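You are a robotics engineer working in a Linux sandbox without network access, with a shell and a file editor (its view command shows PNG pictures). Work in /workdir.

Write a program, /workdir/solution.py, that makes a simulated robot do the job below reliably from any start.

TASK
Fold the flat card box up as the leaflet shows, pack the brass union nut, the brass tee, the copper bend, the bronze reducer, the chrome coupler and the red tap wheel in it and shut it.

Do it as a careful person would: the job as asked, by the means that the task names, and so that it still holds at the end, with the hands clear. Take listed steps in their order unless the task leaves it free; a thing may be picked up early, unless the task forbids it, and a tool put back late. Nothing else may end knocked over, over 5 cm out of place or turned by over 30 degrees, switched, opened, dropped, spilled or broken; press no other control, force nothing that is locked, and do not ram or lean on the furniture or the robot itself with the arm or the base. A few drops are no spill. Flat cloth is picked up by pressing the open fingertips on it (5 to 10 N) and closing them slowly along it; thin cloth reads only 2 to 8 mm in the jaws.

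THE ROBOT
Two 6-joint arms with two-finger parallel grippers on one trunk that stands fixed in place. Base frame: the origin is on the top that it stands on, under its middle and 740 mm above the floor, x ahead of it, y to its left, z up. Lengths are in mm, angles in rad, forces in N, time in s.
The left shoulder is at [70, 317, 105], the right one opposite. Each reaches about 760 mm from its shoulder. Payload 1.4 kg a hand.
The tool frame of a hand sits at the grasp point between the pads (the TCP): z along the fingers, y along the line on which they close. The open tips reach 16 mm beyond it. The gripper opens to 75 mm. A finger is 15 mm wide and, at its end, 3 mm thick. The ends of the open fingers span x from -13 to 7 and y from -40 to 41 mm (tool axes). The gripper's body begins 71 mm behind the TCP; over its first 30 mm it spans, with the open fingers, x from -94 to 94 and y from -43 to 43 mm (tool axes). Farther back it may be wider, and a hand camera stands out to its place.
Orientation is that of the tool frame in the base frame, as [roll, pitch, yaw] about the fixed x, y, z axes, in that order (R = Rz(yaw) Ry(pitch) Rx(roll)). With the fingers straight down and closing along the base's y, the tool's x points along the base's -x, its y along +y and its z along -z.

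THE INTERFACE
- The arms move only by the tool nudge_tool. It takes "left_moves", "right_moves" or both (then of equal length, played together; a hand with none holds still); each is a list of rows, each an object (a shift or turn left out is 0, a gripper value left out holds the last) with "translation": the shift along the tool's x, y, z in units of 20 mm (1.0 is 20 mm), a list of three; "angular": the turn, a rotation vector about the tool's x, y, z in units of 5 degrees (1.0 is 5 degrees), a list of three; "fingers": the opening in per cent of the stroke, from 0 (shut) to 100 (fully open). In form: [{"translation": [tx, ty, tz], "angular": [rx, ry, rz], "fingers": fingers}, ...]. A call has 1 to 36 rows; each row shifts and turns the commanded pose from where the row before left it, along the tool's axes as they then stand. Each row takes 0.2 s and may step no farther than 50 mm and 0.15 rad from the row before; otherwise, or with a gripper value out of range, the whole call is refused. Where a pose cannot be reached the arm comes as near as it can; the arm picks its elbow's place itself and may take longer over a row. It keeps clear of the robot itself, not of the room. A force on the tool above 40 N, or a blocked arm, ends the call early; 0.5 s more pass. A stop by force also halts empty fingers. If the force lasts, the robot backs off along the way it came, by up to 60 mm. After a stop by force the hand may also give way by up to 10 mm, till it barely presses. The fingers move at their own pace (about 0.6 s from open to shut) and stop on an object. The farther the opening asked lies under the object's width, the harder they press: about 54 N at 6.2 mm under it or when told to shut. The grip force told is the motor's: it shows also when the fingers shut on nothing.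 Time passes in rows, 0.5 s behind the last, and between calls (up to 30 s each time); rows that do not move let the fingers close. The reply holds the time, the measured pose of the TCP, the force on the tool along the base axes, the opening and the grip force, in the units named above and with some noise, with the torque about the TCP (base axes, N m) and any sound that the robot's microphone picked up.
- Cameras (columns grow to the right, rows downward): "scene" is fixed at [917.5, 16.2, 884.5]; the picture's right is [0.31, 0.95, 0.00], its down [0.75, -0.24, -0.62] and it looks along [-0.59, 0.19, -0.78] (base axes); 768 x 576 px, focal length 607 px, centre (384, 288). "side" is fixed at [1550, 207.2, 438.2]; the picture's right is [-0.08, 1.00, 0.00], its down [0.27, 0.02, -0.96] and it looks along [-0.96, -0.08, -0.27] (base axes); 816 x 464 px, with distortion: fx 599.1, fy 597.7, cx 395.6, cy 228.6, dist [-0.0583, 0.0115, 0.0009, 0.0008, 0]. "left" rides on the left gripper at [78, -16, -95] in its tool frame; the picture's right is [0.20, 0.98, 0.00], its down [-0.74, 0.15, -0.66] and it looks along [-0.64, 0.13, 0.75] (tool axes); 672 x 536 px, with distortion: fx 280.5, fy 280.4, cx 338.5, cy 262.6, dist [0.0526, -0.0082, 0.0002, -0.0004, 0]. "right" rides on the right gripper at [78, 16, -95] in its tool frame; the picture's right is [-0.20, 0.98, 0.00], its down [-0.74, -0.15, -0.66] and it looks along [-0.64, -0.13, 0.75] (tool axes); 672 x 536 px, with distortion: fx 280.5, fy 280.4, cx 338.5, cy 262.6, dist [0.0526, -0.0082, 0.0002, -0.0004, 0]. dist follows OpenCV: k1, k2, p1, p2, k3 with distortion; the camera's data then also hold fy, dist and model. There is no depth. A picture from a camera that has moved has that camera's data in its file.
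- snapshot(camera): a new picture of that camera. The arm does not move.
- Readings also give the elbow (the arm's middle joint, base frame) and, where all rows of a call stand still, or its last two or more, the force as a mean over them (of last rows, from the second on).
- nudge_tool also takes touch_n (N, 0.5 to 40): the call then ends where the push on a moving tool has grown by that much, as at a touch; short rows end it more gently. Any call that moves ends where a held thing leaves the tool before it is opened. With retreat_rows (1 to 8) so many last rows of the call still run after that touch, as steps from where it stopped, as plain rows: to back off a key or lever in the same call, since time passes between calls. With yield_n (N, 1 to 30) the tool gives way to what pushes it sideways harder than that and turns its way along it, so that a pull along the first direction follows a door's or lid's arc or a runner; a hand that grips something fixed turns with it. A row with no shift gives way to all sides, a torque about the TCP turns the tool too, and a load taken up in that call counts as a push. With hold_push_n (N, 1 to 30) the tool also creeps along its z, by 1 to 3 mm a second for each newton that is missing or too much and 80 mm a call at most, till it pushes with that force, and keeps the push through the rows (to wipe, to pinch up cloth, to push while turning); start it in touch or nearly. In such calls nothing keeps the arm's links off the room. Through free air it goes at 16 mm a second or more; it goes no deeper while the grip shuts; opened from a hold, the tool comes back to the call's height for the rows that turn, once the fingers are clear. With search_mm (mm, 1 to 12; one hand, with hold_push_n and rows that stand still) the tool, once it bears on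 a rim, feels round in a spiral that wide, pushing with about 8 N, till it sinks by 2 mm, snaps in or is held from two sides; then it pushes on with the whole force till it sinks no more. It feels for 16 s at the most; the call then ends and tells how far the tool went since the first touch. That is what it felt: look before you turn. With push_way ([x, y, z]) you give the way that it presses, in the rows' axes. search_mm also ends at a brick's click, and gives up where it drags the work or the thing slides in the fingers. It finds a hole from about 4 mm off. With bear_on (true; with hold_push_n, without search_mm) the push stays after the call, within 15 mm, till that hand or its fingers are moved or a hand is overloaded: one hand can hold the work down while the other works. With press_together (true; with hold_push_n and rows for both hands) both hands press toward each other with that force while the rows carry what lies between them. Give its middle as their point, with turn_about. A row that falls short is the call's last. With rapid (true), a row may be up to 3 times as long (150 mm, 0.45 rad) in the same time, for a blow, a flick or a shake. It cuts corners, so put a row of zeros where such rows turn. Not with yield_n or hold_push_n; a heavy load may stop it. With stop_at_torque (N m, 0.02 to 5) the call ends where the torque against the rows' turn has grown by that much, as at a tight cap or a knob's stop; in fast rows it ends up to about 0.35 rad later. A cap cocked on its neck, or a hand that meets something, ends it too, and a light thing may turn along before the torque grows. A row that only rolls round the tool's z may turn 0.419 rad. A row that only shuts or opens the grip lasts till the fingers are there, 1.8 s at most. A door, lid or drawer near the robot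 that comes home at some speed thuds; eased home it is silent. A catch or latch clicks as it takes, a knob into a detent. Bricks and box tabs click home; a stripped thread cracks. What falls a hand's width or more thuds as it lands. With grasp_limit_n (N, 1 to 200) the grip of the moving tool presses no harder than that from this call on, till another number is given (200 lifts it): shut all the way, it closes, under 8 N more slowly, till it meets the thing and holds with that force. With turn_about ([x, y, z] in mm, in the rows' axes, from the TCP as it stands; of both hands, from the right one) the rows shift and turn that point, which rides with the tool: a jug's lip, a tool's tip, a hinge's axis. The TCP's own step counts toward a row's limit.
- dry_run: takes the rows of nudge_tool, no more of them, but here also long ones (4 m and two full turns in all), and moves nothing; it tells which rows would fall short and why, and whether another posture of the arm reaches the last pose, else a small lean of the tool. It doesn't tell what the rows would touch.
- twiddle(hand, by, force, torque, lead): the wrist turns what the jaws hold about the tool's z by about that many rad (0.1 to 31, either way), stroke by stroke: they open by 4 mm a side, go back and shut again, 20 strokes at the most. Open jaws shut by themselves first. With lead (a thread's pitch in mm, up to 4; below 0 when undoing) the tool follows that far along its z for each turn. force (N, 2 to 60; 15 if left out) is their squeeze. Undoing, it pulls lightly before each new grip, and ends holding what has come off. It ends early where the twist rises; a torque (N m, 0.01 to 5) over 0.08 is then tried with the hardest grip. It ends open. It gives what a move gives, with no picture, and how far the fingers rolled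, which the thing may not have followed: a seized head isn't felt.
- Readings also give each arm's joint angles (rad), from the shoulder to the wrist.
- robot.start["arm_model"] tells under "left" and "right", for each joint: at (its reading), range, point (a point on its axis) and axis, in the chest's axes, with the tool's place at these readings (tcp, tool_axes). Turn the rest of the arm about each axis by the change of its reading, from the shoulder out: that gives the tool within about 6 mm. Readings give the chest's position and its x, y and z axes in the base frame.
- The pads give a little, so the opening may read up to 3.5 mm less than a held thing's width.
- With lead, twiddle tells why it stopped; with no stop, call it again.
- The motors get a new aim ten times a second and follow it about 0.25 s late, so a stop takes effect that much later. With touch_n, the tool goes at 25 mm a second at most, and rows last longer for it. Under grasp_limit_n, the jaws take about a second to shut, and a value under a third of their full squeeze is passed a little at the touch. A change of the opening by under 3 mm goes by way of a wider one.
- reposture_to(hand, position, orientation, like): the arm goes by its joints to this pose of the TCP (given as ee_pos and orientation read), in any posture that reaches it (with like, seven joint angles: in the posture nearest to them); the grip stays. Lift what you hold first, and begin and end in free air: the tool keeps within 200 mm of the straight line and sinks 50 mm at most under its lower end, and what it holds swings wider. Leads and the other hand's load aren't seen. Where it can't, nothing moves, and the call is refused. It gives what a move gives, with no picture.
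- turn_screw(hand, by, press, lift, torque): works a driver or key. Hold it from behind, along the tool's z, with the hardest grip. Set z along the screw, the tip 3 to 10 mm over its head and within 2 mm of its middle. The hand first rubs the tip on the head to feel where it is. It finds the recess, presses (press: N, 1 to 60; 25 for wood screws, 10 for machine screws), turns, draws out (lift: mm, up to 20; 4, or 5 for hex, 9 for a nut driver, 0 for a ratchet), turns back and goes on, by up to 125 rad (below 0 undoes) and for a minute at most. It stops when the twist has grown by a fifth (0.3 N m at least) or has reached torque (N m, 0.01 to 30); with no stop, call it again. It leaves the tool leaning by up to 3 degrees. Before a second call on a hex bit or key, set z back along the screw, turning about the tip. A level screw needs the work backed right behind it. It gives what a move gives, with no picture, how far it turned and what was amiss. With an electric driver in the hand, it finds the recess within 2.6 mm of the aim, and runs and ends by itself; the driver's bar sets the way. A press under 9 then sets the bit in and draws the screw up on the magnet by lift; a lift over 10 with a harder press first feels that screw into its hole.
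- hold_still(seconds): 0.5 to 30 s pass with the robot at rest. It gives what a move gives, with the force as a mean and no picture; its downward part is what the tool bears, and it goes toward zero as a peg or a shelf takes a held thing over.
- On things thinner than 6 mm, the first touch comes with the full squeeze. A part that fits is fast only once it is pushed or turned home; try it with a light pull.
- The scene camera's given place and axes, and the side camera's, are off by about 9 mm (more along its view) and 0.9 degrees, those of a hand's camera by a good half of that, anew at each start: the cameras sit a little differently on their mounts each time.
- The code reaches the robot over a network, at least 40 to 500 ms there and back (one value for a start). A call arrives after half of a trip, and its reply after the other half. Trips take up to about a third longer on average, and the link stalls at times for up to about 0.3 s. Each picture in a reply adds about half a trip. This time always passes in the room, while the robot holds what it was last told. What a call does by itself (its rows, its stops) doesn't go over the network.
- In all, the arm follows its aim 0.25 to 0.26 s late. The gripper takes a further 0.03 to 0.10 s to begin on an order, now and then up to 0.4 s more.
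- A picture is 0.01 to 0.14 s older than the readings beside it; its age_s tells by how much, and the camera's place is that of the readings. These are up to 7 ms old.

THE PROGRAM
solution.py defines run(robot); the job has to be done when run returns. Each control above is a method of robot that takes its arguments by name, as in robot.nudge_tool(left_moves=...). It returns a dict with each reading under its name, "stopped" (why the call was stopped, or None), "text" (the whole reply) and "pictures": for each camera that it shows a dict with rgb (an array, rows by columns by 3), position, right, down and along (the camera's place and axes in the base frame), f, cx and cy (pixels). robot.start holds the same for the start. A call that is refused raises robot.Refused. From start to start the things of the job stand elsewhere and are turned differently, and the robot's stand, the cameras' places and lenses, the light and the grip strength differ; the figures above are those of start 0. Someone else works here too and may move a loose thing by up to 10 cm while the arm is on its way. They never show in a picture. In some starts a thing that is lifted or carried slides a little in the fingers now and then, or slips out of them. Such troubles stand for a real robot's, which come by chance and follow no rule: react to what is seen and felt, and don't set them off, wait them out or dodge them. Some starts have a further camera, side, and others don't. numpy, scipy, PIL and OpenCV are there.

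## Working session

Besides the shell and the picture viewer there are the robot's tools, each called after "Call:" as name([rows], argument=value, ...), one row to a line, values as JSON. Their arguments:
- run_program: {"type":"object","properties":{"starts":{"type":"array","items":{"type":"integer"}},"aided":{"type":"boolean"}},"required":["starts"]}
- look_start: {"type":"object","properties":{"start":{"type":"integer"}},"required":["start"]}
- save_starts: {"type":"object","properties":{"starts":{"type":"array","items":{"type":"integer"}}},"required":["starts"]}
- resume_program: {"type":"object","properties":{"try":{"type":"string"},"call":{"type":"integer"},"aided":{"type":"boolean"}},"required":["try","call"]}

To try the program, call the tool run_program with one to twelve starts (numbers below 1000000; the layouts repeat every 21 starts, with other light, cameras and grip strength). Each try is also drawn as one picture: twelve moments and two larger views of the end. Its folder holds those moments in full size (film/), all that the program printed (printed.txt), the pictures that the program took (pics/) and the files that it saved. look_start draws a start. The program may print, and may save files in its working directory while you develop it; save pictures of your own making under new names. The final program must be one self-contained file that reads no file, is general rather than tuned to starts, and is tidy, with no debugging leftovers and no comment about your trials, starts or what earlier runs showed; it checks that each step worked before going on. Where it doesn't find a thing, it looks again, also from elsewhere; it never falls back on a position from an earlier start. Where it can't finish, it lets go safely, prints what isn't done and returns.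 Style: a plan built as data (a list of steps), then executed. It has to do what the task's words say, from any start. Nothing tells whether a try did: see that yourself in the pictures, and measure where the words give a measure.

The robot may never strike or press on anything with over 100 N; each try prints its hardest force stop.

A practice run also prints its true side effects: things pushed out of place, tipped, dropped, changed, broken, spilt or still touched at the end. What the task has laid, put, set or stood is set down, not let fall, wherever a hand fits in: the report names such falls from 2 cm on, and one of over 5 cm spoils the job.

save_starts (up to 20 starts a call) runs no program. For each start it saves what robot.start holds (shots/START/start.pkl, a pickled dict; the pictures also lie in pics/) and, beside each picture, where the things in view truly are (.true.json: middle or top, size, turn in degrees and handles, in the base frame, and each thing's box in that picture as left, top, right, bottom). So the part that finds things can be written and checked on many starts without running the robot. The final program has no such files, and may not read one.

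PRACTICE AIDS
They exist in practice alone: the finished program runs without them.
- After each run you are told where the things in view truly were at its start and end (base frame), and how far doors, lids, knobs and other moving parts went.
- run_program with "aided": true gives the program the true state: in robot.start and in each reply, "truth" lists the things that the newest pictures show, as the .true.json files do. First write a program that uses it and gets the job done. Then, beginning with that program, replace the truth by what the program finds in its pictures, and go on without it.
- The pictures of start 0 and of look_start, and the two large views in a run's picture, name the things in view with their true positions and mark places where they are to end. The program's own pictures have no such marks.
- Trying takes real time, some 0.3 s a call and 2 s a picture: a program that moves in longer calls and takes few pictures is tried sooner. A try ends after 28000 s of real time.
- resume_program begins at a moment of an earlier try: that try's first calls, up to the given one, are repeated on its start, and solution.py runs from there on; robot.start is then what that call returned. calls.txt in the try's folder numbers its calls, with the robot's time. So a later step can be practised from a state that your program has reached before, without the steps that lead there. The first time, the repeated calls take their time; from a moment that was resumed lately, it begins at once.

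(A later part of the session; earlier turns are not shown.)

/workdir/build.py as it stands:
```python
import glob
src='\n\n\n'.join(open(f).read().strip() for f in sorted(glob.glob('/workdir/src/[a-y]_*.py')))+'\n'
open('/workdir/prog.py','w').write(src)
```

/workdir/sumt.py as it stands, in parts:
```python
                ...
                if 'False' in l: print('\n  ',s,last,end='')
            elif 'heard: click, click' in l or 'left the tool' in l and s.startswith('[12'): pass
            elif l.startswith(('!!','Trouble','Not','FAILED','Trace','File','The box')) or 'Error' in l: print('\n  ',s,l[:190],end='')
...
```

```bash
cd /workdir; cp prog_097.py solution.py; for s in 4007 4012 4013 4044 4050 4001 4004 4010 4019; do echo "== $s"; sed -n '/STEP 3/,/STEP 5/p' runs/099_start$s/dev.txt | grep -v STEP | cut -c1-70 | tr '\n' ';'; echo; grep -h "Trouble\|Not yet\|FAILED" runs/099_start$s/dev.txt | cut -c1-90 | sort | uniq -c;  sed -n '/KIND/,$p' runs/099_start$s/dev.txt | sed 's/ l[bs]e\?=[0-9.]*//g; s/ r[bs]e\?=[0-9.]*//g; s/heard: click, click$/CC/' | cut -c1-170 | head -16; done
```

```text
== 4007
Trouble in the step 'raise the left side': injected.;  CHECK True ls 76/73.9;  CHECK True rs 80/78.3;
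      1 Trouble in the step 'raise the left side': injected.
KIND False
STEP 14 press its tabs into the slots call 290 t 559 real 692 mem 354
  PEEK before opening 18 291 R [-11.7 -63.1   3.6] w10.5 g21 tab [-61.5   4.6] fw=89.7 iw=108.2 wt=69.9 lfe=89.6 rfe=89.6 box (-38.2 24.1 4.0) 0 
  !! 295 CC
  PEEK before opening 30 298 R [ -8.7 -62.6   3.8] w9.0 g11 tab [-63.    3.1] fw=89.5 iw=98.0 wt=82.5 lfe=89.6 rfe=89.6 box (-38.2 24.1 4.0) 0 CC
  PEEK after drag 301 R [-10.2 -57.6  67.8] w30.0 g0 tab [-61.8   3.2] wt=82.1 iw=96.9 fw=89.4 lfe=89.6 box (-38.2 24.1 4.0) 0 CC
  CHECK True fw 88/None
END 15 call 307 t 591 real 731 mem 354
  PEEK end 309 R [-161.1  -91.9   83.6] w30.0 g0  lfe=89.6 box (-38.2 24.1 4.0) 0 CC
== 4012
  CHECK True ls 80/79.6;Trouble in the step 'raise the right side': injected.;  CHECK False rs 52/53.1;  CHECK True rs 78/76.2;
      1 Trouble in the step 'raise the right side': injected.
KIND False
STEP 14 press its tabs into the slots call 283 t 484 real 621 mem 354
  PEEK before opening 18 284 R [-12.6 -65.5   2. ] w9.1 g25 tab [-62.9   4.4] fw=89.9 iw=108.9 bw=-3.3 wt=71.2 lfe=89.6 lid=2.6 rfe=89.6 box (-38.9 27.6 1.0) 1 
  !! 288 CC
  PEEK before opening 30 291 R [-10.5 -64.   17.9] w8.9 g33 tab [-63.    3.3] iw=100.4 wt=80.1 fw=90.3 bw=-3.7 lfe=89.8 lid=2.9 rfe=89.8 box (-39.6 26.9 1.0) 1 CC
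  PEEK after drag 294 R [-11.  -57.1  67.8] w30.0 g0 tab [-61.8   3.4] wt=80.1 iw=98.9 fw=89.4 lfe=89.6 box (-39.6 26.9 1.0) 0 CC
  CHECK True fw 84/None
END 15 call 300 t 514 real 663 mem 354
  PEEK end 302 R [-167.2  -91.6   85. ] w30.0 g0  lfe=89.6 box (-39.6 26.9 1.0) 0 CC
== 4013
  CHECK True ls 78/78.0;  CHECK True rs 80/76.6;
KIND False
STEP 14 press its tabs into the slots call 257 t 459 real 598 mem 356
  PEEK before opening 18 258 R [-11.4 -64.1   2.3] w10.4 g25 tab [-61.7   4.6] fw=89.8 iw=108.7 wt=69.7 lfe=89.6 rfe=89.6 box (-38.2 24.1 1.0) 0 
  PEEK before opening 18 265 R [ -9.5 -63.7  18.8] w8.8 g28 tab [-63.   4.] iw=105.7 wt=74.6 fw=89.9 lfe=89.6 rfe=89.6 box (-38.2 24.1 1.0) 0 
  !! 269 CC
  PEEK before opening 30 272 R [-10.7 -63.8   3.2] w9.1 g13 tab [-63.    3.1] fw=89.7 iw=97.8 wt=82.8 lfe=89.6 rfe=89.6 box (-38.2 24.1 1.0) 0 CC
  PEEK after drag 275 R [-10.8 -58.6  68.1] w30.1 g0 tab [-61.8   3.2] wt=82.3 iw=96.7 fw=89.4 lfe=89.6 box (-38.2 24.1 1.0) 0 CC
  CHECK True fw 88/None
END 15 call 281 t 499 real 662 mem 356
  PEEK end 283 R [-160.5  -89.7   85.1] w30.1 g0  lfe=89.6 box (-38.2 24.1 1.0) 0 CC
== 4044
  CHECK True ls 82/80.3;  CHECK True rs 80/77.3;
KIND False
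STEP 14 press its tabs into the slots call 261 t 455 real 606 mem 355
  PEEK before opening 18 262 R [-12.3 -63.8   1.1] w10.1 g26 tab [-61.8   4.6] fw=89.8 iw=108.9 wt=69.7 lfe=89.6 rfe=89.6 box (-53.8 24.1 -2.0) 0 
  PEEK before opening 18 269 R [ -9.  -64.7  18.5] w8.9 g27 tab [-62.9   3.9] iw=104.8 wt=75.5 fw=90.1 bw=-2.1 lfe=89.7 lid=2.0 rfe=89.7 box (-53.8 24.1 -2.0) 1 
  !! 273 CC
  PEEK before opening 30 276 R [-10.2 -63.    2.3] w9.2 g8 tab [-63.    3.1] fw=89.5 iw=97.8 wt=82.7 lfe=89.6 rfe=89.6 box (-54.5 23.4 -2.0) 0 CC
  PEEK after drag 279 R [ -9.5 -57.4  68.5] w30.2 g0 tab [-61.8   3.2] wt=82.2 iw=96.8 fw=89.4 lfe=89.6 box (-54.5 23.4 -2.0) 0 CC
  CHECK True fw 88/None
END 15 call 285 t 494 real 669 mem 355
  PEEK end 287 R [-162.2  -89.8   85.2] w30.2 g0  lfe=89.6 box (-54.5 23.4 -2.0) 0 CC
== 4050
  CHECK True ls 80/77.2;  CHECK True rs 80/77.4;
KIND False
STEP 14 press its tabs into the slots call 257 t 432 real 577 mem 351
  PEEK before opening 18 258 R [-10.9 -65.9   2.6] w9.2 g28 tab [-62.9   4.3] fw=89.9 iw=108.7 bw=-2.4 wt=71.4 lfe=89.6 lid=2.0 rfe=89.6 box (-51.0 26.9 -1.0) 1 
  !! 262 CC
  PEEK before opening 30 265 R [ -9.  -64.8  18.6] w9.0 g32 tab [-63.    3.3] iw=100.4 fw=90.1 wt=80.1 lfe=89.7 lid=1.7 rfe=89.7 box (-51.0 26.9 -1.0) 0 CC
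  PEEK after drag 268 R [ -9.4 -57.1  68.3] w29.9 g0 tab [-61.8   3.5] wt=79.8 iw=99.1 fw=89.4 lfe=89.6 box (-51.0 26.9 -1.0) 0 CC
  CHECK True fw 90/None
END 15 call 274 t 460 real 620 mem 351
  PEEK end 276 R [-164.2  -89.9   86.8] w29.9 g0  lfe=89.6 box (-51.0 26.9 -1.0) 0 CC
== 4001
Trouble in the step 'raise the left side': injected.;  CHECK False ls 68/65.3;  !! 159 left hand out of reach, approached as far as the arm can: row;Trouble in the step 'raise the left side': an arm could not reach its ;  CHECK False ls 68/64.6;  CHECK True ls 80/77.5;  CHECK True rs 80/77.1;
      1 Not yet done: press its tabs into the slots.
      1 Trouble in the step 'raise the left side': an arm could not reach its pose.
      1 Trouble in the step 'raise the left side': injected.
KIND True
STEP 14 press its tabs into the slots call 331 t 538 real 695 mem 357
  PEEK opened 333 R [-11.  -64.6   0.9] w29.6 g0 tab [-61.5   4.6] fw=89.7 iw=108.5 wt=69.7 lfe=89.6 rfe=89.6 box (-48.8 26.2 2.0) 0 
  PEEK after sabotage 335 R [ -9.7 -56.8  68.4] w29.6 g0 tab [-61.5   4.6] wt=69.8 iw=108.3 fw=89.7 lfe=89.6 box (-48.8 26.2 2.0) 0 
Not yet done: press its tabs into the slots.
  PEEK before roll 345 R [-13.6 -64.7  68.2] w29.6 g0 tab [-60.4   4.6] wt=70.3 iw=106.4 fw=89.6 lfe=89.6 box (-48.8 24.8 2.0) 0 
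  PEEK after roll 349 R [ -7.6 -50.5  16.1] w43.5 g1 tab [-59.1   4.7] iw=104.8 fw=89.4 wt=70.3 lfe=89.6 rfe=89.6 box (-48.8 24.8 2.0) 0 
  PEEK before opening 18 359 R [-10.1 -68.2   1.5] w9.0 g21 tab [-63.    4.5] fw=89.9 iw=109.7 wt=70.4 lfe=89.6 rfe=89.6 box (-48.8 24.8 2.0) 0 
  !! 364 CC
  PEEK before opening 30 366 R [ -9.1 -66.7  12.4] w9.0 g24 tab [-63.    3.4] iw=101.1 fw=90.3 wt=79.4 lfe=89.8 rfe=89.8 box (-48.1 24.1 2.0) 0 CC
  PEEK after drag 369 R [ -9.7 -56.1  67.1] w29.9 g0 tab [-61.8   3.6] wt=78.8 iw=100.1 fw=89.5 lfe=89.6 box (-48.1 24.1 2.0) 0 CC
  CHECK True fw 90/None
END 15 call 375 t 615 real 797 mem 357
  PEEK end 377 R [-157.1  -85.    85. ] w29.9 g0  lfe=89.6 box (-48.1 24.1 2.0) 0 CC
== 4004
  CHECK True ls 80/78.1;Trouble in the step 'raise the right side': injected.;  CHECK False rs 46/52.6;  CHECK True rs 80/76.3;
      1 Trouble in the step 'raise the right side': injected.
KIND True
STEP 14 press its tabs into the slots call 287 t 469 real 610 mem 361
  PEEK opened 289 R [-11.2 -68.8   1.3] w30.1 g0 tab [-61.8   3.9] fw=89.5 iw=102.8 wt=76.0 lfe=89.6 rfe=89.6 box (-47.4 26.2 -1.0) 0 
  PEEK after sabotage 291 R [ -9.7 -57.4  67.1] w30.4 g0 tab [-61.8   3.7] wt=77.4 iw=101.5 fw=89.5 lfe=89.6 box (-47.4 26.2 -1.0) 0 
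  !! 293 CC
  CHECK True fw 90/None
END 15 call 297 t 486 real 636 mem 361
  PEEK end 299 R [-159.4  -89.3   85.3] w30.4 g0  lfe=89.6 box (-47.4 26.2 -1.0) 0 CC
== 4010
  CHECK True ls 78/77.0;  CHECK True rs 82/78.2;
      1 Not yet done: press its tabs into the slots.
      1 Trouble in the step 'press its tabs into the slots': stopped in row 5 (left hand): the for
      1 Trouble in the step 'press its tabs into the slots': the inner wall is wedged between the 
KIND True
STEP 14 press its tabs into the slots call 261 t 516 real 634 mem 348
  PEEK opened 263 R [ -9.5 -64.7   0.4] w30.3 g0 tab [-61.5   4.6] fw=89.7 iw=108.5 wt=69.7 lfe=89.6 rfe=89.6 box (-35.4 25.5 3.0) 0 
  PEEK after sabotage 265 R [ -9.2 -57.8  67.8] w30.3 g0 tab [-61.4   4.6] wt=69.8 iw=108.2 fw=89.7 lfe=89.6 box (-35.4 25.5 3.0) 0 
Not yet done: press its tabs into the slots.
  PEEK before roll 275 R [-12.4 -65.   67.6] w30.3 g0 tab [-60.2   4.6] wt=70.4 iw=106.1 fw=89.5 lfe=89.6 box (-35.4 22.7 4.0) 0 
  PEEK after roll 279 R [ -7.5 -50.1  16.2] w44.2 g0 tab [-58.9   4.7] iw=104.4 fw=89.4 wt=70.4 lfe=89.6 rfe=89.6 box (-35.4 22.7 4.0) 0 
Trouble in the step 'press its tabs into the slots': the inner wall is wedged between the jaws.
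  !! 293 stopped in row 5 (left hand): the force on the tool passed its limit at 40 N (the readings are from after the stop); the commanded pose is now the measured one
Trouble in the step 'press its tabs into the slots': stopped in row 5 (left hand): the force on the tool passed its limit at 40 N (the readings are from after the stop); 
  PEEK before roll 305 R [-12.2 -82.6 155.4] w71.4 g0  iw=62.0 wt=43.6 box (-36.1 24.8 4.0) 0 
  PEEK after roll 309 R [ -8.7 -47.   37.3] w44.9 g3 tab [-19.7  40.6] iw=56.5 wt=45.4 fw=91.8 lfe=128.7 rfe=127.3 box (-36.1 24.8 4.0) 0 
  PEEK before opening 18 324 R [ -8.4 -66.9   2. ] w9.9 g10 tab [-62.9   4.3] fw=89.9 iw=108.3 wt=71.8 lfe=89.6 rfe=89.6 box (-36.1 24.8 4.0) 0 
  !! 328 CC
  PEEK before opening 30 331 R [ -8.2 -65.2   2.3] w9.2 g12 tab [-62.9   3.4] fw=90.2 iw=100.5 wt=79.9 lfe=89.7 rfe=89.7 box (-36.1 24.8 4.0) 0 CC
  PEEK after drag 334 R [ -9.3 -56.4  67.6] w30.3 g0 tab [-61.8   3.5] wt=79.4 iw=99.5 fw=89.5 lfe=89.6 box (-36.1 24.8 4.0) 0 CC
== 4019
  CHECK True ls 78/76.8;  CHECK True rs 80/77.3;
KIND True
STEP 14 press its tabs into the slots call 272 t 447 real 603 mem 354
  PEEK opened 274 R [-10.2 -68.5   0.9] w30.4 g0 tab [-61.8   3.9] fw=89.5 iw=102.6 wt=76.2 lfe=89.6 rfe=89.6 box (-34.0 29.8 1.0) 0 
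  PEEK after sabotage 276 R [-10.3 -57.   67.1] w30.4 g0 tab [-61.8   3.7] wt=77.5 iw=101.4 fw=89.5 lfe=89.6 box (-34.0 29.8 1.0) 0 
  !! 278 CC
  CHECK True fw 88/None
END 15 call 282 t 464 real 629 mem 354
  PEEK end 284 R [-161.5  -90.9   85.8] w30.4 g0  lfe=89.6 box (-34.0 29.8 1.0) 0 CC
```

```bash
cd /workdir; python3 build.py; cp prog.py prog_100.py; cp prog.py solution.py; python3 -c "import solution"; diff prog_097.py solution.py | grep '^>'
```

```text
> def slide(rig, goal, pull):
>     pulls = {hand: press + pull * unit((ends[hand] - starts[hand])[:3, 3]) for hand in HANDS}
>     for pull in (1.8, 1.8, 1.8, 1.8, 3, 3, 3):
>         slide(rig, rig.table @ AT_EDGE, pull)
>     for _ in range(3):
>         rig.grip("right", 18)
>         rig.move(step=10, right=astride_front(11, 22))
>         rig.grip("right", 8)
>         rig.move(right=astride_front(10, 17, 26))
>         rig.wait(1.5)
>         rig.move(right=astride_front(10, 14, 4))
>         if tabs_clicked(rig):
>             break
> def refold_front(rig):
>     """Tabs that have not caught let the front wall spring open again; fold it up anew."""
>     rig.angles.update({"front wall": 42, "wall top": 52, "inner wall": 60, "left side": 80, "right side": 80})
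>     let_go_of_card(rig)
>     fold_inner_wall(rig)
>     if not inner_wall_down(rig):
>         raise Failed("the inner wall does not go down")
> 
> 
>     if rig.at("right")[2, 3] > 30 and not tabs_clicked(rig):
>         refold_front(rig)
>     if rig.at("right")[2, 3] < 30:
>     else:
>         hold_back_wall(rig)
>         rig.travel("right", astride_front(26, 68)[0], 38)
>     return pressed and tabs_clicked(rig) and creases_stand(rig, FRONT, {"front wall": (80, 89, 100)})
>     return [Step(f"raise the {side} side", doing(raise_side, side), showing(places, {side + " side": (73, 79, 110)}))]
```

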